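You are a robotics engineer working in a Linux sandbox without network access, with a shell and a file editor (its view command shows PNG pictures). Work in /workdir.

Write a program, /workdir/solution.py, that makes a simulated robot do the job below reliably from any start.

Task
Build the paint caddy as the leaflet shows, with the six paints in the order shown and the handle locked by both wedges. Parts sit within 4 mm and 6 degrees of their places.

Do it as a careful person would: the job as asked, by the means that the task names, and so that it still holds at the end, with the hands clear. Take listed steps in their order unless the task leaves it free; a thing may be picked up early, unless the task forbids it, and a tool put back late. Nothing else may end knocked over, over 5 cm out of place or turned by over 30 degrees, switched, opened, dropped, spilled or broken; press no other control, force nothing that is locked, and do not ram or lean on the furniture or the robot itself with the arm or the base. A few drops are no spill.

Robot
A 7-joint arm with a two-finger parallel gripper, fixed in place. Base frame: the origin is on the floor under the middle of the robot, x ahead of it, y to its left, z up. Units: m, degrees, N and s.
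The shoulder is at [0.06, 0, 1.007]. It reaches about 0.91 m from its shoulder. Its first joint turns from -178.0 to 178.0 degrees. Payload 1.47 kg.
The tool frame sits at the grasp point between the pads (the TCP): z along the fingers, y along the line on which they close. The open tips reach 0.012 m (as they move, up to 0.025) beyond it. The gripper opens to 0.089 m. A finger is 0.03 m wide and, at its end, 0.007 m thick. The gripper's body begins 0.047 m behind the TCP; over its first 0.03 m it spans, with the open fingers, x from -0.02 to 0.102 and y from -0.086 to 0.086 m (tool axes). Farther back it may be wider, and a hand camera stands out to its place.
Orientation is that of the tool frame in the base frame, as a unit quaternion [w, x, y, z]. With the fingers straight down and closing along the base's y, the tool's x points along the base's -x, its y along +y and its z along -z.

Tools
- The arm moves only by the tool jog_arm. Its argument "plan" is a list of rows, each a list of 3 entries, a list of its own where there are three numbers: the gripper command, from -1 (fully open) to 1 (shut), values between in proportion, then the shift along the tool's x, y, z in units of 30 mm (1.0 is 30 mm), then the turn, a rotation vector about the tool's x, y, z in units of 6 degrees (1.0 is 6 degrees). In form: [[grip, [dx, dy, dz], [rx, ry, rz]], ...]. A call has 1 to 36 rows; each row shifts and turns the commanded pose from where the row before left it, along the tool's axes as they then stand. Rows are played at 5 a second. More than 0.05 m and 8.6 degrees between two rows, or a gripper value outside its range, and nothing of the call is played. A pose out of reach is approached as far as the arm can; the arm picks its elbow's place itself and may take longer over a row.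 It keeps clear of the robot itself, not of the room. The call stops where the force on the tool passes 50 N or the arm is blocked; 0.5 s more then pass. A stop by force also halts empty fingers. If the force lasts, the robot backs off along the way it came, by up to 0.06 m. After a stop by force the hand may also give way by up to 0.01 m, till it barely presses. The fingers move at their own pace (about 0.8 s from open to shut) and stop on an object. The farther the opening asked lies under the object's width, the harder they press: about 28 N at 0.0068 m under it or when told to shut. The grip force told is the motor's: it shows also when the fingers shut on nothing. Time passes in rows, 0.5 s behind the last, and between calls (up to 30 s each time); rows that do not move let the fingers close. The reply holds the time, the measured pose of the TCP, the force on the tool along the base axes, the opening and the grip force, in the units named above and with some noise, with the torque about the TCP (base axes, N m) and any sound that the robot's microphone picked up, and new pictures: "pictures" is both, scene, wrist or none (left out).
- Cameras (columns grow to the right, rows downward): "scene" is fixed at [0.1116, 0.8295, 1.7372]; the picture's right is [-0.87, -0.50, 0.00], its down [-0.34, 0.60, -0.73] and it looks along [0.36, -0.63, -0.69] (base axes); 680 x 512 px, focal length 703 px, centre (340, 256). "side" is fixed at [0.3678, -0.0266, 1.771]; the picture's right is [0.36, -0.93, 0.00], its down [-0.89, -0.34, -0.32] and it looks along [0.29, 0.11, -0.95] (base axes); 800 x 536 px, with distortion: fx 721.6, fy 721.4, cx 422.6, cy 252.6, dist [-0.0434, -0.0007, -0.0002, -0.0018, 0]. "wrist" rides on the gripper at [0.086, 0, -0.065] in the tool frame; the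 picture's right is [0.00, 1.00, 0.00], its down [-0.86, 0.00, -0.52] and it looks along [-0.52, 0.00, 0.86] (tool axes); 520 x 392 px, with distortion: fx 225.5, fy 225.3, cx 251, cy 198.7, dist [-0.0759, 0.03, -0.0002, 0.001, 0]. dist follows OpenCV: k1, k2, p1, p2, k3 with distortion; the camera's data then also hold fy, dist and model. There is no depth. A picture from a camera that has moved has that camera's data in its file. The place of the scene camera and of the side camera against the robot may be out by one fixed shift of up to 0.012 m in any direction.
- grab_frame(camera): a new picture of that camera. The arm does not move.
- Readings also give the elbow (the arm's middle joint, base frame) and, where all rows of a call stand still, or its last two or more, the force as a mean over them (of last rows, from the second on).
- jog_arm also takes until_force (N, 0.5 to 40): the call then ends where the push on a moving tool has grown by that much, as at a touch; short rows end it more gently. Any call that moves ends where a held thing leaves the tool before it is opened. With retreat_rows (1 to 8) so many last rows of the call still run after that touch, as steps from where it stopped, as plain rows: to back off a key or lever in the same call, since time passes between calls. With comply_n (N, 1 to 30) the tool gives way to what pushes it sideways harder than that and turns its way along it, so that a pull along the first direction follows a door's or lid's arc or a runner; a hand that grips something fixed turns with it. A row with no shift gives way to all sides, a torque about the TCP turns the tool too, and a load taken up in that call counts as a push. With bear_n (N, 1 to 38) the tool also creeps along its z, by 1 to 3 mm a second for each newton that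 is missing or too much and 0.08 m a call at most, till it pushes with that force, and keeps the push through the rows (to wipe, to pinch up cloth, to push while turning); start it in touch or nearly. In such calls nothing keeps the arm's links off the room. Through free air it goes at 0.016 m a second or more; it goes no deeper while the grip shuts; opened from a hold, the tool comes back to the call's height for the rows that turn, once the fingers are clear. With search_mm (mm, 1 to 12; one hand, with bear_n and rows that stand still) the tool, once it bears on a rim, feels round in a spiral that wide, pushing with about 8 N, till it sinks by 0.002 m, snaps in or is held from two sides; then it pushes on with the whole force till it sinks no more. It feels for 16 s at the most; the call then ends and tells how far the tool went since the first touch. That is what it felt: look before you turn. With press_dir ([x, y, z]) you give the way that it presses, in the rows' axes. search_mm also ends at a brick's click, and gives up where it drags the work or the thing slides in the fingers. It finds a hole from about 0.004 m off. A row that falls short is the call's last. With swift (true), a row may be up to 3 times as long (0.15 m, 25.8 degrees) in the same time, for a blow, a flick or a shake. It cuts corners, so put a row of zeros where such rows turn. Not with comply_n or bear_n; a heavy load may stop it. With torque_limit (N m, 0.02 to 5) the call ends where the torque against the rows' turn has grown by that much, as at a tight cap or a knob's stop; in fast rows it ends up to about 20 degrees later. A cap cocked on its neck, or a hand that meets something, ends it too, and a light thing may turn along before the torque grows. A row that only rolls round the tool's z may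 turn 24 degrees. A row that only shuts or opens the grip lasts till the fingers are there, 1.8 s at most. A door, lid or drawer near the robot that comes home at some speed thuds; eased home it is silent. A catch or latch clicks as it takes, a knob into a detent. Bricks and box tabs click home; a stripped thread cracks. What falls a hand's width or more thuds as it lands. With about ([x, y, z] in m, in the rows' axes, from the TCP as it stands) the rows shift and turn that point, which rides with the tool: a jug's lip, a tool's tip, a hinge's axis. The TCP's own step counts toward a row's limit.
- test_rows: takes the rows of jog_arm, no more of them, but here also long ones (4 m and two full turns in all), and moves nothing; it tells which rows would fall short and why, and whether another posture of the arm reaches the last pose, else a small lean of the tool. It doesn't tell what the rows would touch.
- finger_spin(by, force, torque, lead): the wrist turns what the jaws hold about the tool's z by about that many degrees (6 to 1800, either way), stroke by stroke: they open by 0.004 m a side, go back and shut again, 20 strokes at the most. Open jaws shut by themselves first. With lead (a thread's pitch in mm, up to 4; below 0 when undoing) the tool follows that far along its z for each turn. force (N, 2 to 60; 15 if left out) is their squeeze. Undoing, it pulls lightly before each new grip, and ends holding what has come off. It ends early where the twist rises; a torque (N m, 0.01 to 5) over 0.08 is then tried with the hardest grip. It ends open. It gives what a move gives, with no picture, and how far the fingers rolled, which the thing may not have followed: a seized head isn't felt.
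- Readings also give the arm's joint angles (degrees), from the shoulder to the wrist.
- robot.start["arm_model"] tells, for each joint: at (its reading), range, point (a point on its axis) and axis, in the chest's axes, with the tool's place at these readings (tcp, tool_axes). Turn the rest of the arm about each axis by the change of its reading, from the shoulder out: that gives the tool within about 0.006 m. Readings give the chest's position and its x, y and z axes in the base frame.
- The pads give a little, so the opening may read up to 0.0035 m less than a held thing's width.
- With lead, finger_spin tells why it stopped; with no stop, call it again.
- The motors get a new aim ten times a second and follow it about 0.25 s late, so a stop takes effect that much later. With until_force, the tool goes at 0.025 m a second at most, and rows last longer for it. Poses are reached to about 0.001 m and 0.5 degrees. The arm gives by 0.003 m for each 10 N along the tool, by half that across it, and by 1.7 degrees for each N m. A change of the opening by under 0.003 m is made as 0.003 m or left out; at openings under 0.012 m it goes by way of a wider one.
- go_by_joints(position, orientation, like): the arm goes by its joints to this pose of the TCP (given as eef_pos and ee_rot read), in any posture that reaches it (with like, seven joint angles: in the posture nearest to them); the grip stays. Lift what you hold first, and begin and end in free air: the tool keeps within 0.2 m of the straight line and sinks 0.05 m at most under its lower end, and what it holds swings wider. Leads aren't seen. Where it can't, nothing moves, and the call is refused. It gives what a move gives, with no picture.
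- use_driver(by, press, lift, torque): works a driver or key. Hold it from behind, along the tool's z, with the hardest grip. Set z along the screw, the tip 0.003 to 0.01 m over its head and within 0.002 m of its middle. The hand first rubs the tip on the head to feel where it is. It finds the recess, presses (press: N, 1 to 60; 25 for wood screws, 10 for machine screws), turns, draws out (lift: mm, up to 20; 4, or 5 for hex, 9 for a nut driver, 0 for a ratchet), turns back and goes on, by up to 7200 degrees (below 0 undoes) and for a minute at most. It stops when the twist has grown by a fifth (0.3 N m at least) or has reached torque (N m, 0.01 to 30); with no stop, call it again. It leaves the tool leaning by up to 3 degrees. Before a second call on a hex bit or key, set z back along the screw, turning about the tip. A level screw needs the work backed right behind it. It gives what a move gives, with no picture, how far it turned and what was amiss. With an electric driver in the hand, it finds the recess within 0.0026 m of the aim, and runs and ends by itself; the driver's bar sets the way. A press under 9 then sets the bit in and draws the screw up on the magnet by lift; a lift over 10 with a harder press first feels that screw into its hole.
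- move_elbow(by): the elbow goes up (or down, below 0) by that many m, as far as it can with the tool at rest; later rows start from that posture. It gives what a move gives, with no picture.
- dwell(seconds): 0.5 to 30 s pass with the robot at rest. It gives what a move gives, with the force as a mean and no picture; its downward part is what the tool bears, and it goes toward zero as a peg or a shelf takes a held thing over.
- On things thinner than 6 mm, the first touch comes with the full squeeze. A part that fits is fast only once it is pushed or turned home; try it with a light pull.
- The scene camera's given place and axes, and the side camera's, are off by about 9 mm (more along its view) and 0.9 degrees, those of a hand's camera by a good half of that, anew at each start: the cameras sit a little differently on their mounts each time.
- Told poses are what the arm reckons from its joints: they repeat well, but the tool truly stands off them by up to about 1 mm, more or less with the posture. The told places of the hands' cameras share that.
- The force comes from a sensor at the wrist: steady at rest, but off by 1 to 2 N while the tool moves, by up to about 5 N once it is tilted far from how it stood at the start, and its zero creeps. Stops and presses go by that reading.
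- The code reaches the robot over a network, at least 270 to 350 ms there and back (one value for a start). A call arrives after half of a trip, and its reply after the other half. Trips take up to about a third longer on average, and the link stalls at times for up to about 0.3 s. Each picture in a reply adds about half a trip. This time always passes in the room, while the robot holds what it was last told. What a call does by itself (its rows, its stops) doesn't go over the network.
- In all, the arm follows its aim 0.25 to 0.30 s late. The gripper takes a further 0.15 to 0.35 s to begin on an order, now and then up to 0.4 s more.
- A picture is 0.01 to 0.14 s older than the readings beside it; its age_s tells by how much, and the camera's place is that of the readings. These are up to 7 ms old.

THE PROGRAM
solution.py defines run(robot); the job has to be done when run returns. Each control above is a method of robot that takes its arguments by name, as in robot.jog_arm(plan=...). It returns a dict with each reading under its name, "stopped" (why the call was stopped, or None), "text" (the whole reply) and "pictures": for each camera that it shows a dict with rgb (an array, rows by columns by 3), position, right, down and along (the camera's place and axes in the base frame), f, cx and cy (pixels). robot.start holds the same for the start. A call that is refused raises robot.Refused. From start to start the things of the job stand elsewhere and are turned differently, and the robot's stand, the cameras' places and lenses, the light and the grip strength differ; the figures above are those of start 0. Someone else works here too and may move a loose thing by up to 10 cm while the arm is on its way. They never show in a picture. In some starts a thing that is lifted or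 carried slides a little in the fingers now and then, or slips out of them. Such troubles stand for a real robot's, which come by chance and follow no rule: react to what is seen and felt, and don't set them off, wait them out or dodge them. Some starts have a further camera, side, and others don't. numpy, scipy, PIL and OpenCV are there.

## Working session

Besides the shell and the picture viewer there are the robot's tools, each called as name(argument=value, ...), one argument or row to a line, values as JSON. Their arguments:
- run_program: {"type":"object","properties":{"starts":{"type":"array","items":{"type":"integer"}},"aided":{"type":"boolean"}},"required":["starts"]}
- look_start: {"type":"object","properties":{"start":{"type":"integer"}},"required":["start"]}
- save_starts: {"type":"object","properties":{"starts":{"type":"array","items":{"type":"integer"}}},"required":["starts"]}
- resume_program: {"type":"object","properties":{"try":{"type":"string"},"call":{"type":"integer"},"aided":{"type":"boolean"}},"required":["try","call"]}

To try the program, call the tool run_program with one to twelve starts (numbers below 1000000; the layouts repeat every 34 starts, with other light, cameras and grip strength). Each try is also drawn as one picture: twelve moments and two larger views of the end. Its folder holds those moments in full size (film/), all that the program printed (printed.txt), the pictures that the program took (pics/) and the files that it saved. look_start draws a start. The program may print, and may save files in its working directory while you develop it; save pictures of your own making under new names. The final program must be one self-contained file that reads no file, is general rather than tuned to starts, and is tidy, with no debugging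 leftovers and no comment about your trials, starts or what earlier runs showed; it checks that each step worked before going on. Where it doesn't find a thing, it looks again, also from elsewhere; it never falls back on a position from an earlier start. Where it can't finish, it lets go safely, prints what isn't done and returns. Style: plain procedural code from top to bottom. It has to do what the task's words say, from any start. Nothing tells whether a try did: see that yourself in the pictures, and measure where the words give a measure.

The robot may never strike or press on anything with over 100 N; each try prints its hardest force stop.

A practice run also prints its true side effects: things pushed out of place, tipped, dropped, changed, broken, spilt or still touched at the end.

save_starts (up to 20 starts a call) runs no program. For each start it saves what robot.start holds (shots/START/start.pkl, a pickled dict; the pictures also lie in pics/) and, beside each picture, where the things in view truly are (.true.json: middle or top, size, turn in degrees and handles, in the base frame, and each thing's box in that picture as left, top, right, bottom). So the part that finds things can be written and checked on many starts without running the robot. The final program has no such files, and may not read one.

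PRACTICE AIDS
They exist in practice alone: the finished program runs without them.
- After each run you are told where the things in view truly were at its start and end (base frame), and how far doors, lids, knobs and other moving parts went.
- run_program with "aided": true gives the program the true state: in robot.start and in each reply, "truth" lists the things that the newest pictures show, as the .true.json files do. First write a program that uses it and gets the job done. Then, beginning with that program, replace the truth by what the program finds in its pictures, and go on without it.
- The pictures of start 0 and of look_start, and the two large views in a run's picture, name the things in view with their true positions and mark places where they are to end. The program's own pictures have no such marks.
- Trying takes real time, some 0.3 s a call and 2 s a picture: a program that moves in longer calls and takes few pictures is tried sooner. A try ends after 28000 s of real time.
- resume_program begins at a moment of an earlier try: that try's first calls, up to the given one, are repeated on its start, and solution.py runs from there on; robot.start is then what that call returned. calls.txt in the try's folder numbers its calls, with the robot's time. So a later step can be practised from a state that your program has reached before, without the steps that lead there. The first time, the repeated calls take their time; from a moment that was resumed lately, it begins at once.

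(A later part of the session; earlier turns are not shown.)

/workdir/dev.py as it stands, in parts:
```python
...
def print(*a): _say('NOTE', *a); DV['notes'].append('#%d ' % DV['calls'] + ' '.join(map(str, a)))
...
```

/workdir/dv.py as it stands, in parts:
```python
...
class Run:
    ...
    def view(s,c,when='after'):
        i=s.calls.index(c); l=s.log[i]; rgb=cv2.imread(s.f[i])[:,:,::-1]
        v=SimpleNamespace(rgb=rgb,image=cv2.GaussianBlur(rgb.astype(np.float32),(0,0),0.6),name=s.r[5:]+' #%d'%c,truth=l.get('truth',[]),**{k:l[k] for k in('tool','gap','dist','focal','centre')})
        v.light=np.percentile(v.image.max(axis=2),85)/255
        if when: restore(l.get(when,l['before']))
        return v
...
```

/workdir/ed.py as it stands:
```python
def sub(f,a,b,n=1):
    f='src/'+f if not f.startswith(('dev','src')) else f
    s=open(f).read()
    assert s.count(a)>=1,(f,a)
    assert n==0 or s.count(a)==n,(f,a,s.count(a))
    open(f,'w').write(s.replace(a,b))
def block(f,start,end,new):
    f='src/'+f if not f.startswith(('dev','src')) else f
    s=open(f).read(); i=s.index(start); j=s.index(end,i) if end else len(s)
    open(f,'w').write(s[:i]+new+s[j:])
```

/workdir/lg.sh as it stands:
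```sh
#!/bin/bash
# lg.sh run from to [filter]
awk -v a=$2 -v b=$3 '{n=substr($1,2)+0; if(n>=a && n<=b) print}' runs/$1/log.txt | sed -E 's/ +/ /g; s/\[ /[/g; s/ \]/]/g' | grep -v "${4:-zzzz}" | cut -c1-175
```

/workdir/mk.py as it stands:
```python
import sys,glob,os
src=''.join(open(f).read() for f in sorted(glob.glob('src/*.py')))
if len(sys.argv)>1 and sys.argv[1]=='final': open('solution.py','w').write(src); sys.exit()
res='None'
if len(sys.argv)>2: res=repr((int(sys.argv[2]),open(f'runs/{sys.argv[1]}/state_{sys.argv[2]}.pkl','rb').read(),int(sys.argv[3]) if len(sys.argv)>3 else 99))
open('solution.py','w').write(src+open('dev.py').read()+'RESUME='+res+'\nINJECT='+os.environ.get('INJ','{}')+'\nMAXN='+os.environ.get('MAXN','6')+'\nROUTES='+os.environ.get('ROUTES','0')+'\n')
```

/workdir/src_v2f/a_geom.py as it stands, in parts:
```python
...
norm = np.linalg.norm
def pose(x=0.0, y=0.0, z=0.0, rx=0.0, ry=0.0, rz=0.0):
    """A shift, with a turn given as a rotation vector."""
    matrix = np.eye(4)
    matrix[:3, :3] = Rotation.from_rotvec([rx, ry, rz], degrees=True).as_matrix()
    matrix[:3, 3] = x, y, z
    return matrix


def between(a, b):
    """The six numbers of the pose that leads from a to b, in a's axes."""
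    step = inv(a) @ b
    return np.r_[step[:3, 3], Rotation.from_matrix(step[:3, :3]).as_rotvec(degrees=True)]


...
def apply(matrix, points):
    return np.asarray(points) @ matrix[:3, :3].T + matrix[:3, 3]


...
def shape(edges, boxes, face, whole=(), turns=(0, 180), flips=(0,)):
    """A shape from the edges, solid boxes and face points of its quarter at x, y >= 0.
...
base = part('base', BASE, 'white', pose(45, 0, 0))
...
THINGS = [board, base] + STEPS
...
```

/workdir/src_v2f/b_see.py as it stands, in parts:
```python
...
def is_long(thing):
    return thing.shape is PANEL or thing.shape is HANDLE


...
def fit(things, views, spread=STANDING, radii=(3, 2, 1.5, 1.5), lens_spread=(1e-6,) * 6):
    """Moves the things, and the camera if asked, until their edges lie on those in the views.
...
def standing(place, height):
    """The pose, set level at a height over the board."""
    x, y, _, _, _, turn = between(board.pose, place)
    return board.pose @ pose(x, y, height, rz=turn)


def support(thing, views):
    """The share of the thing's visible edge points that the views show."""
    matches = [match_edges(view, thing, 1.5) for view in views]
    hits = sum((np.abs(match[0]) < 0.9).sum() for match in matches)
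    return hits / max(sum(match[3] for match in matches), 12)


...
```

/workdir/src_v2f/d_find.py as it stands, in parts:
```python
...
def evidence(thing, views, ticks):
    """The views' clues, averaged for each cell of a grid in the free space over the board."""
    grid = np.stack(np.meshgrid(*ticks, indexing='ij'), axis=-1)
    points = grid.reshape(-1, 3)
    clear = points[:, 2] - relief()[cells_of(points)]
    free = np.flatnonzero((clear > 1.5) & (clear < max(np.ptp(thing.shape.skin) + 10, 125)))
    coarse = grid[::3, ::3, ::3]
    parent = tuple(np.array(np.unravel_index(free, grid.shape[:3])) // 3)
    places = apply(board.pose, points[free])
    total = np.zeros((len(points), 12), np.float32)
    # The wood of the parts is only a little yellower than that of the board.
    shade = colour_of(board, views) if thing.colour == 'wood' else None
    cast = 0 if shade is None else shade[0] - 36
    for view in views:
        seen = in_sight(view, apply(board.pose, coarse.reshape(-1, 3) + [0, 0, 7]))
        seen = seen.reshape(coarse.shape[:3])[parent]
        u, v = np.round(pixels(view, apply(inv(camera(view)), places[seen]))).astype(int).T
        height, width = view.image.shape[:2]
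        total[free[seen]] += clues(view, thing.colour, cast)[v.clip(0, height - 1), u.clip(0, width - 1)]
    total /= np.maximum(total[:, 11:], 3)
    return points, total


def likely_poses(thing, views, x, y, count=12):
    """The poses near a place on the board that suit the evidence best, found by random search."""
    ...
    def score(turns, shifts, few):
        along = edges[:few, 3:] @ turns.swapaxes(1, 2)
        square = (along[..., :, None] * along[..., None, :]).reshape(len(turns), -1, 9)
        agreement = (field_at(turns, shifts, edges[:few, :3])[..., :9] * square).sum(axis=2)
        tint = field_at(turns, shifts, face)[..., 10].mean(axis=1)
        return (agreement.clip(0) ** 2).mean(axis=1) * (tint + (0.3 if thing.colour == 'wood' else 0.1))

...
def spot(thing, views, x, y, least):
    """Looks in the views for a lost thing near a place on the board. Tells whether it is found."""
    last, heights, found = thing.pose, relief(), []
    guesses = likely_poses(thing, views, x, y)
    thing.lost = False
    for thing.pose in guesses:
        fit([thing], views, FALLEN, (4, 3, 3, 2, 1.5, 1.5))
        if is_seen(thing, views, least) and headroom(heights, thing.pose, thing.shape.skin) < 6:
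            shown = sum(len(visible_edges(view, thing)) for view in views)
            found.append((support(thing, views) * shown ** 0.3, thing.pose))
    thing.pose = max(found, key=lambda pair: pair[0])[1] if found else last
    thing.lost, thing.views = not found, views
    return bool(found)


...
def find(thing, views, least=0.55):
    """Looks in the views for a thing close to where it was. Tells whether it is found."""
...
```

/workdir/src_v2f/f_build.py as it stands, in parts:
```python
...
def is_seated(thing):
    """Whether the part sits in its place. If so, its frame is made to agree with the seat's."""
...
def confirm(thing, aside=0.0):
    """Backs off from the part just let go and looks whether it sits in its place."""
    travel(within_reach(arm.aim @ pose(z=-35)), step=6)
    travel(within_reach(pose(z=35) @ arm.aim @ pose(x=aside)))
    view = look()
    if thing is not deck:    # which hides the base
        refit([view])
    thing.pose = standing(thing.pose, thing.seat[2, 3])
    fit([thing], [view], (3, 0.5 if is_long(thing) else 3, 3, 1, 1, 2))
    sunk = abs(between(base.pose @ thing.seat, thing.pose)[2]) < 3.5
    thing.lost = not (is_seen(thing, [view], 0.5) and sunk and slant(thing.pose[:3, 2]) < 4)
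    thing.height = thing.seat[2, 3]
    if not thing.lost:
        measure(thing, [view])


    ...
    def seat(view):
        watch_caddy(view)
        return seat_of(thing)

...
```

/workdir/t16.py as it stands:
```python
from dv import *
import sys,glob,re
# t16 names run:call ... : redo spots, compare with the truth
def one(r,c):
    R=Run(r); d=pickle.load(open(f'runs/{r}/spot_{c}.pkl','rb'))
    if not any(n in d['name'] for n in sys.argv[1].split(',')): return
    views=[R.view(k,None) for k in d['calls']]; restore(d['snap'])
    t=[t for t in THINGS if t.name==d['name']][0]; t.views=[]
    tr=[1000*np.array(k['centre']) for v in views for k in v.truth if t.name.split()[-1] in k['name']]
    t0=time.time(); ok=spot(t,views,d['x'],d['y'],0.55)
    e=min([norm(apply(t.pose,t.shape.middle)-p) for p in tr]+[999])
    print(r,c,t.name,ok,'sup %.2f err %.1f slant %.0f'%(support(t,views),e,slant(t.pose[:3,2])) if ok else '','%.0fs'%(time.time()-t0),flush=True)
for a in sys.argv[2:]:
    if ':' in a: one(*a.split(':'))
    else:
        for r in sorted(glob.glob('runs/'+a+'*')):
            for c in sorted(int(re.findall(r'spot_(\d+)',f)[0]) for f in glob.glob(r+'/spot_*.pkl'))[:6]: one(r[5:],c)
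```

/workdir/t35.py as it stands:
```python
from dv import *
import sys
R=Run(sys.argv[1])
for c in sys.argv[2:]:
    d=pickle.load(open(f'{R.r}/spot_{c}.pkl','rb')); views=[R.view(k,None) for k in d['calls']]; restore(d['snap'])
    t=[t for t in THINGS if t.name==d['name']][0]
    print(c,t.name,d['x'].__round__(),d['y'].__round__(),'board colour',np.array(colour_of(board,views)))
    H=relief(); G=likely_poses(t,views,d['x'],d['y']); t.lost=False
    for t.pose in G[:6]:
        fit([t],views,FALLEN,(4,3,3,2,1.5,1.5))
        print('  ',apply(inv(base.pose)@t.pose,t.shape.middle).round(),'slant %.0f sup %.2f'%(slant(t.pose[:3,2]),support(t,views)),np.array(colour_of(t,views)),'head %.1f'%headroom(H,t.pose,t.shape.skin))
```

```bash
cd /workdir && cat > e1.py <<'E'
from ed import *
sub('d_find.py','''    free = np.flatnonzero((clear > 1.5) & (clear < max(np.ptp(thing.shape.skin) + 10, 125)))
''','''    inner = ((points > points[0]) & (points < points[-1])).all(axis=1)
    free = np.flatnonzero(inner & (clear > 1.5) & (clear < max(np.ptp(thing.shape.skin) + 10, 125)))
''')
E
PYTHONPATH=. python e1.py; python t35.py 035_start45 217 229 253
```

```text
217 deck 44 -140 board colour [36.24  0.62  0.67]
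   [  88. -221.   66.] slant 81 sup 0.27 [37.59  0.44  0.62] head 10.3
   [  95. -210.   55.] slant 81 sup 0.25 [38.78  0.18  0.61] head -0.1
   [ -33. -119.  102.] slant 106 sup 0.25 [38.77  0.59  0.7 ] head -7.3
   [-47. -58.  82.] slant 82 sup 0.22 [36.88  0.59  0.65] head -67.2
   [ 51. -46.  97.] slant 90 sup 0.31 [34.41  0.49  0.72] head -71.0
   [-24. -45. 110.] slant 112 sup 0.23 [34.36  0.56  0.69] head -70.3
229 deck 69 -165 board colour [36.02  0.62  0.68]
   [ 101. -241.   28.] slant 85 sup 0.20 [39.6   0.19  0.64] head -55.9
   [  98. -248.   56.] slant 85 sup 0.24 [39.24  0.18  0.64] head 0.3
   [ -42. -105.   92.] slant 75 sup 0.67 [37.64  0.62  0.59] head -18.3
   [ -39. -111.   98.] slant 105 sup 0.28 [38.13  0.61  0.65] head -4.1
   [-31. -98. 144.] slant 101 sup 0.32 [38.38  0.6   0.66] head -9.2
   [-75. -54. 118.] slant 126 sup 0.24 [37.27  0.57  0.68] head 14.1
253 deck -20 0 board colour [37.07  0.6   0.73]
   [-210.  -81.   36.] slant 54 sup 0.31 [38.94  0.24  0.54] head -1.0
   [-210.  -95.   36.] slant 126 sup 0.33 [38.23  0.17  0.62] head -0.9
   [-205.   84.   50.] slant 54 sup 0.34 [39.41  0.3   0.38] head 11.1
   [-213.  -29.   45.] slant 60 sup 0.25 [41.71  0.29  0.41] head 4.7
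   [-205.   96.   49.] slant 53 sup 0.28 [39.66  0.3   0.38] head 10.5
   [-207.  -58.   50.] slant 126 sup 0.34 [38.9   0.25  0.55] head 12.7
```

```bash
cd /workdir && sed -i "s/(tint + (0.3 if thing.colour == 'wood' else 0.1))/(tint + (WW if thing.colour == 'wood' else 0.1))/" src/d_find.py && sed -i '1a import os,dv; dv.WW=float(os.environ.get("WW",0.3))' t16.py && (OMP_NUM_THREADS=1 WW=0.3 timeout 570 python t16.py deck,divider 035 034 > o1.txt 2>&1 & OMP_NUM_THREADS=1 WW=1.0 timeout 570 python t16.py deck,divider 035 034 > o2.txt 2>&1; wait); paste o1.txt <(cut -d' ' -f4- o2.txt) | column -t | cut -c1-150
```

```text
bash: column: command not found
```

```bash
cd /workdir && paste o1.txt <(cut -d' ' -f4- o2.txt) | cut -c1-150
```

```text
035_start34 136 deck True sup 0.98 err 0.9 slant 0 11s	True sup 0.98 err 0.9 slant 180 11s
035_start35 101 divider True sup 0.92 err 1.1 slant 88 8s	True sup 0.93 err 1.2 slant 92 8s
035_start35 131 divider True sup 0.85 err 0.5 slant 91 8s	True sup 0.85 err 0.5 slant 91 8s
035_start35 196 deck True sup 0.79 err 0.5 slant 130 10s	True sup 0.80 err 0.5 slant 130 10s
035_start37 96 divider True sup 0.96 err 1.2 slant 90 7s	True sup 0.96 err 1.2 slant 90 7s
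035_start37 126 divider True sup 0.82 err 0.3 slant 89 7s	True sup 0.82 err 0.3 slant 91 7s
035_start38 217 deck True sup 0.73 err 1.5 slant 126 9s	True sup 0.74 err 1.5 slant 126 9s
035_start38 257 deck True sup 0.99 err 1.9 slant 0 12s	True sup 0.99 err 1.9 slant 0 12s
035_start40 186 divider True sup 0.86 err 1.0 slant 53 9s	True sup 0.85 err 1.4 slant 126 9s
035_start42 143 divider True sup 0.96 err 1.6 slant 92 9s	True sup 0.95 err 1.6 slant 88 9s
035_start42 173 divider True sup 0.86 err 1.2 slant 89 9s	True sup 0.86 err 1.1 slant 90 9s
035_start45 217 deck False  10s	False  10s
035_start45 229 deck True sup 0.67 err 1.6 slant 75 9s	False  10s
035_start45 241 deck False  9s	False  10s
035_start45 253 deck False  9s	True sup 0.64 err 1.9 slant 75 10s
035_start46 123 divider True sup 0.98 err 0.8 slant 90 7s	True sup 0.98 err 0.8 slant 90 8s
035_start46 153 divider True sup 0.85 err 1.0 slant 90 8s	True sup 0.84 err 1.0 slant 90 7s
035_start46 242 deck True sup 0.88 err 0.8 slant 180 9s	True sup 0.88 err 0.8 slant 180 9s
035_start58 151 deck True sup 0.90 err 1.1 slant 160 9s	True sup 0.90 err 1.1 slant 20 9s
035_start58 172 deck True sup 0.91 err 1.1 slant 20 9s	True sup 0.91 err 1.1 slant 20 9s
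035_start58 203 deck True sup 0.98 err 1.3 slant 180 9s	True sup 0.98 err 1.3 slant 180 9s
034_start34 148 deck True sup 0.98 err 0.9 slant 0 9s	True sup 0.98 err 0.9 slant 180 9s
034_start38 182 deck True sup 0.99 err 1.6 slant 0 9s	True sup 0.99 err 1.7 slant 1 9s
034_start39 189 deck True sup 0.99 err 1.1 slant 180 12s	True sup 0.99 err 1.1 slant 0 12s
034_start43 187 divider True sup 0.88 err 2.0 slant 90 9s	True sup 0.88 err 2.0 slant 90 9s
034_start43 217 divider True sup 0.82 err 1.6 slant 91 9s	True sup 0.81 err 1.5 slant 90 9s
034_start43 243 divider True sup 0.87 err 2.6 slant 173 8s	True sup 0.87 err 2.6 slant 173 8s
034_start43 264 divider True sup 0.90 err 1.4 slant 168 8s	True sup 0.90 err 1.4 slant 12 8s
034_start49 181 divider True sup 0.88 err 1.0 slant 0 8s	True sup 0.89 err 1.0 slant 180 8s
034_start49 231 deck True sup 0.98 err 1.2 slant 180 11s	True sup 0.98 err 1.2 slant 180 11s
034_start52 125 deck True sup 0.99 err 1.6 slant 6 11s	True sup 0.99 err 1.5 slant 6 11s
034_start57 138 divider True sup 0.83 err 0.8 slant 180 8s	True sup 0.85 err 0.8 slant 180 8s
034_start57 164 divider True sup 0.90 err 1.0 slant 0 9s	True sup 0.90 err 1.0 slant 0 9s
034_start58 201 divider False  9s	False  9s
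034_start58 213 divider False  8s	False  9s
034_start58 225 divider False  8s	False  8s
```

```bash
cd /workdir && sed -i "s/(WW if thing.colour/(0.5 if thing.colour/" src/d_find.py; ./lg.sh 035_start34 311 520 '  fit\|  move\|shut\|ROUTE\|hold\|HELD' | head -50; ./lg.sh 035_start34 586 592 'fit work' | head -20
```

```text
#311 t832 move ok [-98.72 -192.37 128.66 0.13 0.12 90.34] err [-0.12 -0.05 0.63 0.16 -0. -0.39] F [-0.5, -1.0, -0.4] [0.16, -0.06, 0.01]
#311 t832 NOTE purple paint: injected drop
#311 t832 --- step
#316 t840 truth sealed purple paint [-77.22 -200.26 50.66] -108.0 0
#326 t860 fit work board [0.01 0.06 -0.1 -0. 0. -0.] sup 0.94 [-44.31 0.6 -0.21 -0. 0. -0.01]
#326 t860 fit deck [-0.06 -0.42 -0. -0. -0. 0.01] sup 0.91 [0.83 -0.27 59.89 -0. 0. -0.04]
#326 t860 fit base [-0.47 0.06 -0.1 -0. -0. 0.04] sup 0.79 board 0.95
#326 t860 SPOT purple paint True 9s sup 0.97
#326 t860 fit purple paint [-0.26 -0.01 0.02 0. -0. 0.] sup 0.97 [-77.17 -200.44 0.13 0. 0. -37.89]
#326 t860 SETTLED mid [-77.17 -200.44 50.13] rot [0. 0. -37.89] slant 0 height 0
#326 t860 --- step
#326 t860 TAKE purple paint tool [0. 0. 104. 127.28 127.28 0.] w 25.5 46 slack 0.0 att [-0.01 0. 97.09]
#330 t874 fit purple paint [-0.06 0.17 0. 0. -0. 0.] sup 0.96 [-77.24 -200.28 0.11 0. 0. 7.11]
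#332 t879 move ok [-77.18 -200.62 103.87 -0.13 -0.27 97.15] err [-0.34 0.02 0.24 -0.25 0.07 -0.04] F [-0.8, -0.9, -0.6] [0.14, -0.1, 0.02]
#333 t880 fit purple paint [-0.09 -0.27 0.01 -0. -0. -0.] sup 0.82 [-77.3 -200.55 0.11 0. 0. 7.11]
#337 t900 move ok [23.39 -53.85 91.73 -0.07 0.16 0.01] err [0.35 -0.26 0.37 0.16 -0.07 -0.05] F [-0.7, -1.0, -1.4] [0.16, -0.09, 0.01]
#338 t901 fit deck [-0.06 0.33 0.08 -0. -0. 0.04] sup 0.97 [0.41 0.27 60.18 0. 0. 0.]
#338 t901 fit base [-0.17 0.06 0. -0. -0. -0.02] sup 0.67 board 0.93
#339 t903 move ok [23.3 -54.17 78.69 -0.07 0.11 -0.13] err [-0. -0.19 0.31 0.11 -0.07 0.15] F [-0.7, -0.6, -1.3] [0.1, -0.08, 0.01]
#340 t904 fit deck [0.01 0.09 0.03 -0. 0. 0.01] sup 0.94 [0.18 0.02 60.03 -0. 0. 0.03]
#340 t904 fit base [-0.14 0.08 0. -0. -0. -0.02] sup 0.58 board 0.89
#341 t907 move ok [24.34 -53.86 68.59 0.1 -0.23 0.03] err [0.04 0.27 0.41 -0.23 0.1 -0.01] F [-0.5, -1.1, -1.3] [0.18, -0.05, 0.01]
#342 t910 move ok [24.24 -53.86 55.89 0.1 -0.23 0.03] err [0.04 0.17 0.11 -0.23 0.1 -0.01] F [-0.5, -0.8, -1.2] [0.14, -0.06, 0.02]
#343 t914 move ok [24.74 -53.86 12.59 0.1 -0.23 0.03] err [0.05 0.67 0.41 -0.23 0.1 -0.01] F [-0.4, -1.1, -1.5] [0.19, -0.04, 0.01]
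#344 t917 move STOP [24.74 -53.56 9.39 0.1 -0.23 0.03] err [0.35 0.67 -0.05 -0.23 0.1 -0.01] F [-0.4, -0.7, -0.1] [0.11, -0.05, 0.02]
#348 t923 truth sealed purple paint [22.11 -54.52 59.88] -115.0 0
#348 t923 fit deck [-0.27 -0.06 -0.01 -0. 0. -0.1] sup 0.95 [-0.13 -0.15 59.99 -0. 0. -0.08]
#348 t923 fit base [0.22 -0.15 0.1 0. 0. 0.02] sup 0.79 board 0.90
#348 t923 fit purple paint [-2.27 -0.26 -0.16 0.12 -0.22 -0.] sup 0.98 [22.44 -53.51 8.74 0.12 -0.22 0.08]
#348 t923 fit purple paint [-0.39 -0.09 -0.01 0. 0. -0.] sup 0.98 [22.05 -53.6 8.89 -0. -0. 0.08]
#348 t923 --- step
#348 t923 ===== red paint
#348 t923 --- step
#348 t923 TAKE red paint tool [0. 0. 104. 127.28 -127.28 -0.] w 25.5 46 slack 0.0 att [-0.01 0. -90.02]
#354 t935 fit red paint [0.15 -0.04 0.03 -0. 0. 0.] sup 0.93 [-79.62 -324.37 -0.07 -0. -0. 0.06]
#356 t940 move ok [-79.54 -324.26 102.75 -0.12 0. -89.84] err [-0.11 -0.08 1.18 -0.08 0.07 -0.1] F [-0.2, -1.0, -0.5] [0.16, -0.01, 0.02]
#357 t941 fit red paint [-0.17 -0.17 0.22 -0. 0. 0.] sup 0.75 [-79.79 -324.54 0.12 -0. -0. 0.06]
#357 t941 fit red paint [0.53 -0.17 0.22 -0. 0. 0.] sup 0.76 [-79.79 -324.54 0.12 -0. -0. 0.06]
#362 t970 move ok [-22.54 53.63 92.57 -0. 0.08 -0.32] err [0.52 -1.31 -0.67 -0.08 0. 0.3] F [-0.5, -1.2, -1.5] [0.18, -0.05, 0.02]
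#363 t971 fit deck [0.49 -0.65 -0.16 -0. -0. -0.06] sup 0.95 [0.27 -0.5 59.74 -0. -0. -0.09]
#363 t971 fit base [-0.48 0.25 0.03 -0. -0. 0.07] sup 0.67 board 0.96
#364 t973 move ok [-22.2 53.96 78.64 0.16 -0.31 -0.31] err [0.11 -0.19 0.33 0.31 -0.16 0.24] F [-0.6, -0.5, -1.2] [0.09, -0.05, 0.01]
#365 t974 fit deck [-0.22 -0.25 -0.07 -0. -0. 0.04] sup 0.91 [0.26 -0.5 59.9 0. 0. -0.03]
#365 t974 fit base [-0.51 0.22 0.03 -0. -0. 0.07] sup 0.67 board 0.95
#366 t977 move ok [-23.23 53.62 68.74 -0. 0.24 0.14] err [0.18 -0.12 0.23 -0.24 0. -0.22] F [-0.4, -0.9, -1.2] [0.14, -0.03, 0.02]
#367 t980 move ok [-23.03 54.12 56.44 -0. 0.24 0.14] err [-0.32 -0.32 -0.47 -0.24 0. -0.22] F [-0.4, -0.6, -1.3] [0.11, -0.03, 0.02]
#368 t984 move ok [-23.03 54.23 13.04 -0. 0.24 0.14] err [-0.42 -0.32 -0.07 -0.24 0. -0.22] F [-0.5, -0.8, -1.3] [0.13, -0.05, 0.02]
#369 t987 move STOP [-22.34 54.23 9.14 -0. 0.08 0.22] err [-0.43 -0.72 0.02 -0.08 0. -0.3] F [-0.4, -0.7, -0.5] [0.13, -0.04, 0.02]
#373 t993 truth sealed red paint [-22.6 54.27 59.86] -82.0 0
#373 t993 fit deck [0.15 0.13 0.09 0. -0. -0.03] sup 0.95 [0.66 -0.09 60.06 0. 0. -0.1]
#586 t1532 fit deck [0.07 -0.38 -0.17 0. -0. 0.04] sup 0.85 [0.03 -0.21 59.71 0. -0. 0.04]
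#586 t1532 fit base [0.15 -0.52 0.05 0. -0. 0.07] sup 0.79 board 0.96
#586 t1532 SPOT handle True 10s sup 0.87
#586 t1532 fit handle [-0.16 -0. 0.22 -0. -0. 0.01] sup 0.88 [-90.98 -117.52 0.56 -0. 0. -179.83]
#586 t1532 fit handle [0. -0.02 0.07 -0. -0. 0.01] sup 0.88 [-90.98 -117.5 0.63 -0. 0. -179.82]
#586 t1532 SETTLED mid [-90.98 -117.5 6.63] rot [-0. 0. -179.82] slant 0 height 0.3930393541616049
#586 t1532 --- step
#586 t1532 TAKE handle tool [0. 25. 26.02 127.28 127.28 0.] w 18 34 slack 0.0 att [-0.01 0. -90.03]
#590 t1556 fit handle [-0.09 -0. 0.17 0. 0. 0.04] sup 0.98 [-90.89 -117.5 0.51 -0. -0. -179.79]
#590 t1556 fit handle [0. -0.06 0.16 0. 0. -0.] sup 0.98 [-90.89 -117.43 0.67 -0. -0. -179.79]
#592 t1561 move STOP [-90.68 -142.48 36.91 -0.12 0.13 -89.79] err [0.05 -0.12 0.14 -0.16 -0.01 0.01] F [-0.5, -1.2, 0.0] [0.17, -0.03, 0.02]
#592 t1561 NOTE handle: the hand does not get round it
#592 t1561 --- step
```

```bash
cd /workdir && ./lg.sh 035_start37 440 466 '  fit [wdb]' | head -50; ./lg.sh 035_start40 96 103 '  fit [wd]' | head -20
```

```text
#442 t1144 fit work board [-0.02 0.01 0.04 -0. -0. -0.01] sup 0.92 [-46.34 -0.94 -0.04 -0. -0. 0.29]
#442 t1144 fit deck [0.12 -0.22 -0.22 -0. 0. -0.04] sup 0.79 [0.26 -0.72 59.7 0. 0. -0.04]
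#442 t1144 fit deck [0.12 -0.22 -0.22 -0. 0. -0.04] sup 0.79 [0.26 -0.72 59.7 0. 0. -0.04]
#442 t1144 fit base [-0.73 0.18 -0.01 -0. 0. 0.08] sup 0.78 board 0.92
#442 t1144 SPOT handle True 11s sup 0.87
#442 t1144 SETTLED mid [-0.01 -39.17 151.06] rot [0.39 10.15 179.55] slant 6 height None
#442 t1144 --- step
#442 t1144 TAKE handle tool [0. -26.67 19. 127.28 -127.28 -0.] w 18 36 slack 0.0 att [-6.48 0.3 -90.47]
#446 t1164 fit handle [-0.2 0.06 -0.04 -0.06 2.1 0.06] sup 0.84 [-0.24 -39.8 145.05 -6.53 2.35 -0.22]
#448 t1169 move ok [0.18 -63.93 165.83 -6.86 -3.33 -89.98] err [-0.33 0.27 1.1 0.1 -0.04 -0.12] F [0.4, 0.5, -0.1] [-0.07, 0.08, -0.01]
#449 t1170 fit handle [0.04 0.06 -0.01 -0.02 -0.27 -0.02] sup 0.83 [-0.2 -39.74 145.03 -6.54 2.08 -0.22]
#451 t1173 shut 17.9 28.1 [0.4, 0.5, 0.1]
#452 t1175 move ok [0.46 -36.02 151.8 -0.05 -0. -0.18] err [0.51 -0.37 -0.82 0. 0.05 0.18] F [-1.0, 0.4, 2.5] [-0.16, 0.1, -0.04]
#453 t1176 HELD truth-est [-0.21 -0.28 1.32] yaw -90.0 tilt 2 est [-0.15 -0.02 -0.17]
#453 t1176 hold [-0.2 0.04 0. -0.01 -0. -0.08] sup 0.83 slid 0.2 turned 0.1 
#453 t1176 fit deck [-0.04 0.34 -0.16 0. -0. -0.1] sup 0.94 [0.69 0.16 59.85 0. -0. -0.18]
#453 t1176 fit base [-0.39 0.29 -0.28 0. -0. 0.05] sup 0.72 board 0.97
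#454 t1178 move ok [0.43 -31.93 151.8 -0.21 0. 0.03] err [0.36 -0.44 -0.89 -0. 0.21 -0.03] F [-0.3, -0.9, 2.5] [-0.19, 0.1, -0.02]
#455 t1181 move ok [0.12 -22.18 151.97 -0.05 0. 0.11] err [-0.34 -0.17 -1. -0. 0.05 -0.11] F [0.4, -0.8, 2.2] [-0.1, 0.1, 0.02]
#456 t1182 move STOP [-0.15 -17.18 151.88 -0.05 0. 0.19] err [-0.08 0.07 -0.9 -0. 0.05 -0.19] F [0.7, 1.8, 2.6] [-0.06, 0.13, 0.0]
#457 t1183 HELD truth-est [0.6 0.5 1.34] yaw -90.0 tilt 1 est [-0.1 0.01 0.13]
#457 t1183 hold [0. -0.03 0. -0.01 -0. -0.02] sup 0.77 slid 0.2 turned 0.1 
#457 t1183 fit deck [0.21 0.09 -0.14 0. 0. 0.03] sup 0.90 [0.6 -0.2 60.14 -0. 0. -0.02]
#457 t1183 fit base [-0.11 -0.06 -0.25 0. -0. 0.04] sup 0.71 board 0.97
#458 t1186 move STOP [-0.42 -17.12 151.84 -0.05 0.01 0.19] err [0.14 -0.16 -0.41 0. -0. -0.13] F [0.2, 0.6, 2.6] [-0.13, 0.09, 0.02]
#459 t1187 HELD truth-est [-0.1 -0.26 1.24] yaw -90.0 tilt 1 est [-0.09 0.03 0.08]
#459 t1187 hold [0. 0.02 0. -0.01 -0. -0.02] sup 0.77 slid 0.2 turned 0.1 
#459 t1187 fit deck [-0.01 0.2 -0.2 0. 0. -0.02] sup 0.92 [0.11 0.26 60.05 -0. 0. -0.06]
#459 t1187 fit base [-0.21 -0.06 -0.36 0. -0. -0.04] sup 0.69 board 0.96
#460 t1189 move STOP [-0.44 -15.32 152.15 -0.04 0.02 0.31] err [-0.09 0.07 -0.5 0.01 -0.02 -0.14] F [0.0, 1.4, 2.4] [-0.11, 0.08, 0.01]
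#461 t1190 HELD truth-est [0.8 -0.4 1.45] yaw -90.0 tilt 1 est [-0.07 0.03 0.2]
#461 t1190 hold [0. -0.04 0. -0.01 -0. -0.03] sup 0.78 slid 0.2 turned 0.2 
#461 t1190 fit deck [-0.24 0.15 -0.1 0. -0. 0.09] sup 0.92 [-0.03 0.22 60.26 -0. 0. 0.13]
#461 t1190 fit base [-0.32 0.12 -0.36 0. -0. -0.01] sup 0.74 board 0.92
#462 t1192 move STOP [-0.11 -14.96 151.85 -0.04 0.02 0.22] err [-0.09 0.04 0. 0.01 -0.02 -0.13] F [0.4, 1.5, 2.3] [-0.08, 0.08, 0.02]
#463 t1193 HELD truth-est [0.39 -0.36 1.12] yaw -90.0 tilt 1 est [-0.12 0.03 0.1]
#463 t1193 hold [0. -0.01 0. -0.01 -0. -0.] sup 0.78 slid 0.2 turned 0.2 
#463 t1193 fit deck [-0.07 0.38 -0.24 0. -0. 0.04] sup 0.85 [0.25 0.26 60.12 -0. 0. 0.05]
#463 t1193 fit base [-0.32 -0.05 0.19 -0. -0. -0.05] sup 0.67 board 0.92
#463 t1193 NOTE handle: it jams in the windows
#463 t1193 --- step
#464 t1195 move ok [0.05 -15.57 151.3 -0.04 0.03 0.06] err [0.2 -0. 0. 0.01 -0.08 0.04] F [0.4, 1.3, 2.3] [-0.14, 0.08, 0.0]
#465 t1196 --- step
#97 t243 shut 6.1 27.2 [0.7, -0.3, -0.1]
#97 t243 ROUTE 0s 67 [10 255 31 0] [-37 207 31 0] [-85 177 19 0] [-97 129 19 0] [-97 81 19 0] [-85 33 19 0] [-61 9 78 30] [-13 3 79 30] [35 -3 77 30] [47 0 77 30]
#99 t262 move STOP [-75.7 7.96 77.12 -0.49 0.98 19.56] err [0.01 -2.17 0.72 1.04 -0.31 0.14] F [-1.6, 0.1, 1.1] [-0.06, 0.1, -0.13]
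#100 t263 move ok [-77.82 7.45 88.23 -0.81 1.47 19.82] err [0.42 -1.75 0.93 0.53 -0.24 -0.25] F [0.1, -0.4, -0.4] [0.06, 0.0, -0.01]
#101 t265 HELD truth-est [3.67 0.37 18.84] yaw -70.0 tilt 2 est [-0.72 1.5 19.76]
#101 t265 hold [0.23 -0.14 17.7 -0.08 0. -0.05] sup 0.80 slid 17.7 turned 0.1 SLID
#101 t265 NOTE back side: it met something on its way
#101 t265 --- step
#101 t265 PUT back side [-90.56 0.93 -0.1 -0. -0. -0.08] att [-0. 0.08 90.01]
#101 t265 ROUTE 0s 5 [-77 8 77 20] [-79 7 77 10] [-82 7 27 0] [-88 4 19 0] [-91 1 19 0] [-91 1 19 0]
#102 t271 STOPPED stopped in row 12: the held thing left the tool; the commanded pose is now the measured one [14.7, 9.3, -0.7, 130.4, -0.2, 40.8, -75.9]
#102 t271 NOTE back side: it slipped out of the fingers
#102 t271 --- step
```

```bash
cd /workdir && ./lg.sh 035_start34 400 530 '  fit [wdb]\|  move\|shut\|ROUTE\|hold\|HELD' | head -40
```

```text
#403 t1067 fit yellow paint [0.06 -0.05 -0.01 -0. 0. -0.] sup 0.96 [-79.95 -253.98 -0.16 -0. 0. -0.02]
#405 t1072 move ok [-79.55 -254.23 103.11 -0.12 0.12 90.] err [-0.25 0.39 0.74 -0. -0.16 -0.02] F [-0.3, -0.6, -0.8] [0.11, -0.02, 0.02]
#406 t1073 fit yellow paint [0.06 -0.02 0.1 -0. 0. -0.] sup 0.82 [-79.89 -254. -0.05 -0. 0. -0.02]
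#410 t1092 move ok [-22.96 -53.85 91.57 -0.08 -0. 0.16] err [0.07 0.33 0.41 -0. -0.08 -0.28] F [-0.3, -0.5, -1.1] [0.08, -0.03, 0.03]
#411 t1093 fit deck [-0.15 0.54 0.18 -0. -0. -0.] sup 0.88 [0.17 0.71 60.03 -0. 0. -0.12]
#411 t1093 fit base [-0.09 -0.03 -0. 0. -0. -0.01] sup 0.85 board 0.95
#412 t1095 move ok [-23.34 -54.23 78.82 -0.08 0.11 0.14] err [-0.12 0.26 0.18 0.11 -0.08 -0.12] F [-0.5, -0.5, -1.1] [0.1, -0.05, 0.03]
#413 t1096 fit deck [-0.21 0.13 0.14 -0. -0. 0.01] sup 0.87 [-0.12 0.16 60.14 -0. -0. 0.02]
#413 t1096 fit base [-0.13 -0.08 -0. 0. -0. -0.02] sup 0.42 board 0.89
#414 t1099 move ok [-22.4 -54.05 69.42 -0.08 0.13 -0.27] err [0.02 1.17 -0.42 0.13 -0.08 0.29] F [-0.5, -0.4, -1.4] [0.07, -0.05, 0.03]
#415 t1102 move ok [-23. -54.35 56.02 -0.08 0.13 -0.35] err [-0.28 0.57 -0.02 0.13 -0.08 0.37] F [-0.4, -0.8, -1.4] [0.13, -0.03, 0.02]
#416 t1106 move ok [-22.27 -53.71 12.72 0.16 -0.28 -0.35] err [-0.08 0.57 0.28 -0.28 0.16 0.37] F [-0.4, -0.8, -1.6] [0.13, -0.03, 0.02]
#417 t1108 move STOP [-21.86 -53.51 9.22 0.16 -0.12 -0.27] err [0.12 1.27 0.03 -0.12 0.16 0.29] F [-0.6, -0.5, -0.4] [0.08, 0.0, 0.02]
#421 t1114 truth sealed yellow paint [-24.36 -53.64 59.88] -70.0 0
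#421 t1114 fit deck [0.02 0.06 0.31 -0. -0. -0.12] sup 0.85 [0.15 0.14 60.31 -0. -0. -0.1]
#421 t1114 fit base [0.05 -0.21 0.13 0. 0. 0.01] sup 0.90 board 0.94
#421 t1114 fit yellow paint [0.86 -0.63 -0.24 0.15 0.29 -0.] sup 0.31 [-21.13 -54.11 8.63 0.15 0.29 -0.19]
#421 t1114 --- step
#436 t1143 fit work board [-0.16 -0.1 0.23 -0. -0. 0.] sup 0.94 [-44.89 0.07 0.1 -0. -0. 0.2]
#436 t1143 fit deck [0.12 -0.59 -0.21 -0. 0. -0.04] sup 0.84 [0.07 -0.39 59.65 -0. 0. -0.05]
#436 t1143 fit base [0.09 -0.05 -0.05 -0. -0. 0.22] sup 0.79 board 0.94
#436 t1143 SPOT yellow paint False 10s 
#448 t1175 fit work board [0.11 -0.16 -0.02 -0. -0. 0.02] sup 0.94 [-44.78 0.58 0.03 0. -0. 0.04]
#448 t1175 fit deck [-0. -0.04 -0.04 0. 0. 0.02] sup 0.83 [-0.1 0.01 60.01 0. 0. -0.21]
#448 t1175 fit base [0.07 0.12 -0.08 -0. -0. 0.19] sup 0.79 board 0.94
#448 t1175 SPOT yellow paint False 15s 
#460 t1207 fit work board [0.03 0.38 -0.25 -0. 0. -0.02] sup 0.96 [-44.84 0.97 -0.18 -0. 0. 0.02]
#460 t1207 fit deck [-0.33 0.03 -0.18 -0. -0. -0.01] sup 0.83 [-0.4 -0.08 59.9 0. -0. -0.2]
#460 t1207 fit base [0.73 0.09 -0.07 0. 0. 0.05] sup 0.79 board 0.96
#460 t1207 SPOT yellow paint False 8s 
#472 t1240 fit work board [-0.03 -0.18 0.42 0. -0. 0.01] sup 0.96 [-45.23 0.29 0.48 -0. -0. 0.2]
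#472 t1240 fit deck [0.21 -0.1 -0.21 -0. -0. -0.02] sup 0.84 [-0.53 -0.18 59.86 -0. -0. -0.06]
#472 t1240 fit base [-0.1 -0.09 -0.21 -0. 0. 0.2] sup 0.76 board 0.96
#472 t1240 SPOT yellow paint False 15s 
#482 t1270 truth lanyard peg [-62.47 718.03 23.81] -90.0 0
#484 t1273 fit work board [0.04 -0.17 0.12 0. -0. 0.01] sup 0.97 [-44.53 0.68 0.33 0. -0. 0.08]
#484 t1273 fit deck [-0.13 0.11 0.14 0. -0. -0.13] sup 0.91 [-0.03 0.2 60.35 0. -0. -0.32]
#484 t1273 fit base [-0.34 -0.35 -0.21 -0. -0. 0.04] sup 0.88 board 0.97
#484 t1273 SPOT yellow paint False 14s 
#496 t1305 fit work board [-0.05 0.01 -0.32 -0. -0. -0.] sup 0.96 [-44.26 0.79 -0.11 -0. -0. 0.34]
```

```bash
cd /workdir && cat > e1.py <<'E'
from ed import *
sub('d_find.py','''    guesses = likely_poses(thing, views, x, y)
''','''    guesses = [last, base.pose @ thing.seat] + likely_poses(thing, views, x, y)
''')
sub('f_build.py','''    thing.pose = standing(thing.pose, thing.seat[2, 3])
    fit([thing], [view], (3, 0.5 if is_long(thing) else 3, 3, 1, 1, 2))
''','''    thing.height = thing.seat[2, 3]
    find(thing, [view])
    fit([thing], [view], (3, 0.5 if is_long(thing) else 3, 3, 1, 1, 2))
''')
sub('f_build.py','''    thing.height = thing.seat[2, 3]
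    if not thing.lost:
''','''    if not thing.lost:
''')
E
PYTHONPATH=. python e1.py; cat > t36.py <<'E'
from dv import *
import dv,re,sys
# replay every confirm
n=0
for r in sorted(sum((glob.glob('runs/'+a+'*') for a in sys.argv[1:]),[])):
    R=Run(r[5:]); L=open(r+'/log.txt').read().split('\n')
    for i,l in enumerate(R.log):
        s=pickle.loads(l['before'])
        if s['held'] or i<10: continue
        p=pickle.loads(R.log[i-1].get('after',R.log[i-1]['before']))
        name=p['held']
        if not name or l['call']-R.log[i-1]['call']>12: continue
        t=[t for t in THINGS if t.name==name][0]; v=R.view(l['call'],'before')
        if t.lost or norm(between(base.pose@t.seat,t.pose)[:2])>6 or between(base.pose@t.seat,t.pose)[2]>40: continue
        dv.travel=lambda *a,**k:0; dv.look=lambda:v
        confirm(t); ok=not t.lost and is_seated(t); n+=1
        tr=[1000*np.array(k['centre']) for k in v.truth if name.split()[-1] in k['name']]
        e=min([norm(apply(t.pose,t.shape.middle)-p) for p in tr]+[999])
        if not ok or 2.6<e<999: print(r[5:],l['call'],name,ok,t.lost,'sup %.2f err %.1f'%(support(t,[v]),e),between(base.pose@t.seat,t.pose)[:3])
print(n)
E
timeout 570 python t36.py 035 034 030
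```

```text
030_start12 413 handle False False sup 0.81 err 0.5 [ 0.36 -2.66  0.17]
030_start12 429 handle False False sup 0.83 err 0.8 [ 0.84 -2.06  0.14]
030_start20 329 deck False True sup 0.27 err 28.1 [ 2.91 -0.18  0.49]
034_start44 64 front side True False sup 0.95 err 2.7 [-0.51  0.8   0.3 ]
035_start37 496 handle False False sup 0.88 err 0.2 [ 0.53 -8.08  0.42]
035_start44 101 back side True False sup 0.94 err 3.1 [-0.04  1.22 -0.01]
401
```

```bash
cd /workdir && MAXN=22 python mk.py && python -c "import solution" && rm -f log.txt
```

```text
(no output)
```

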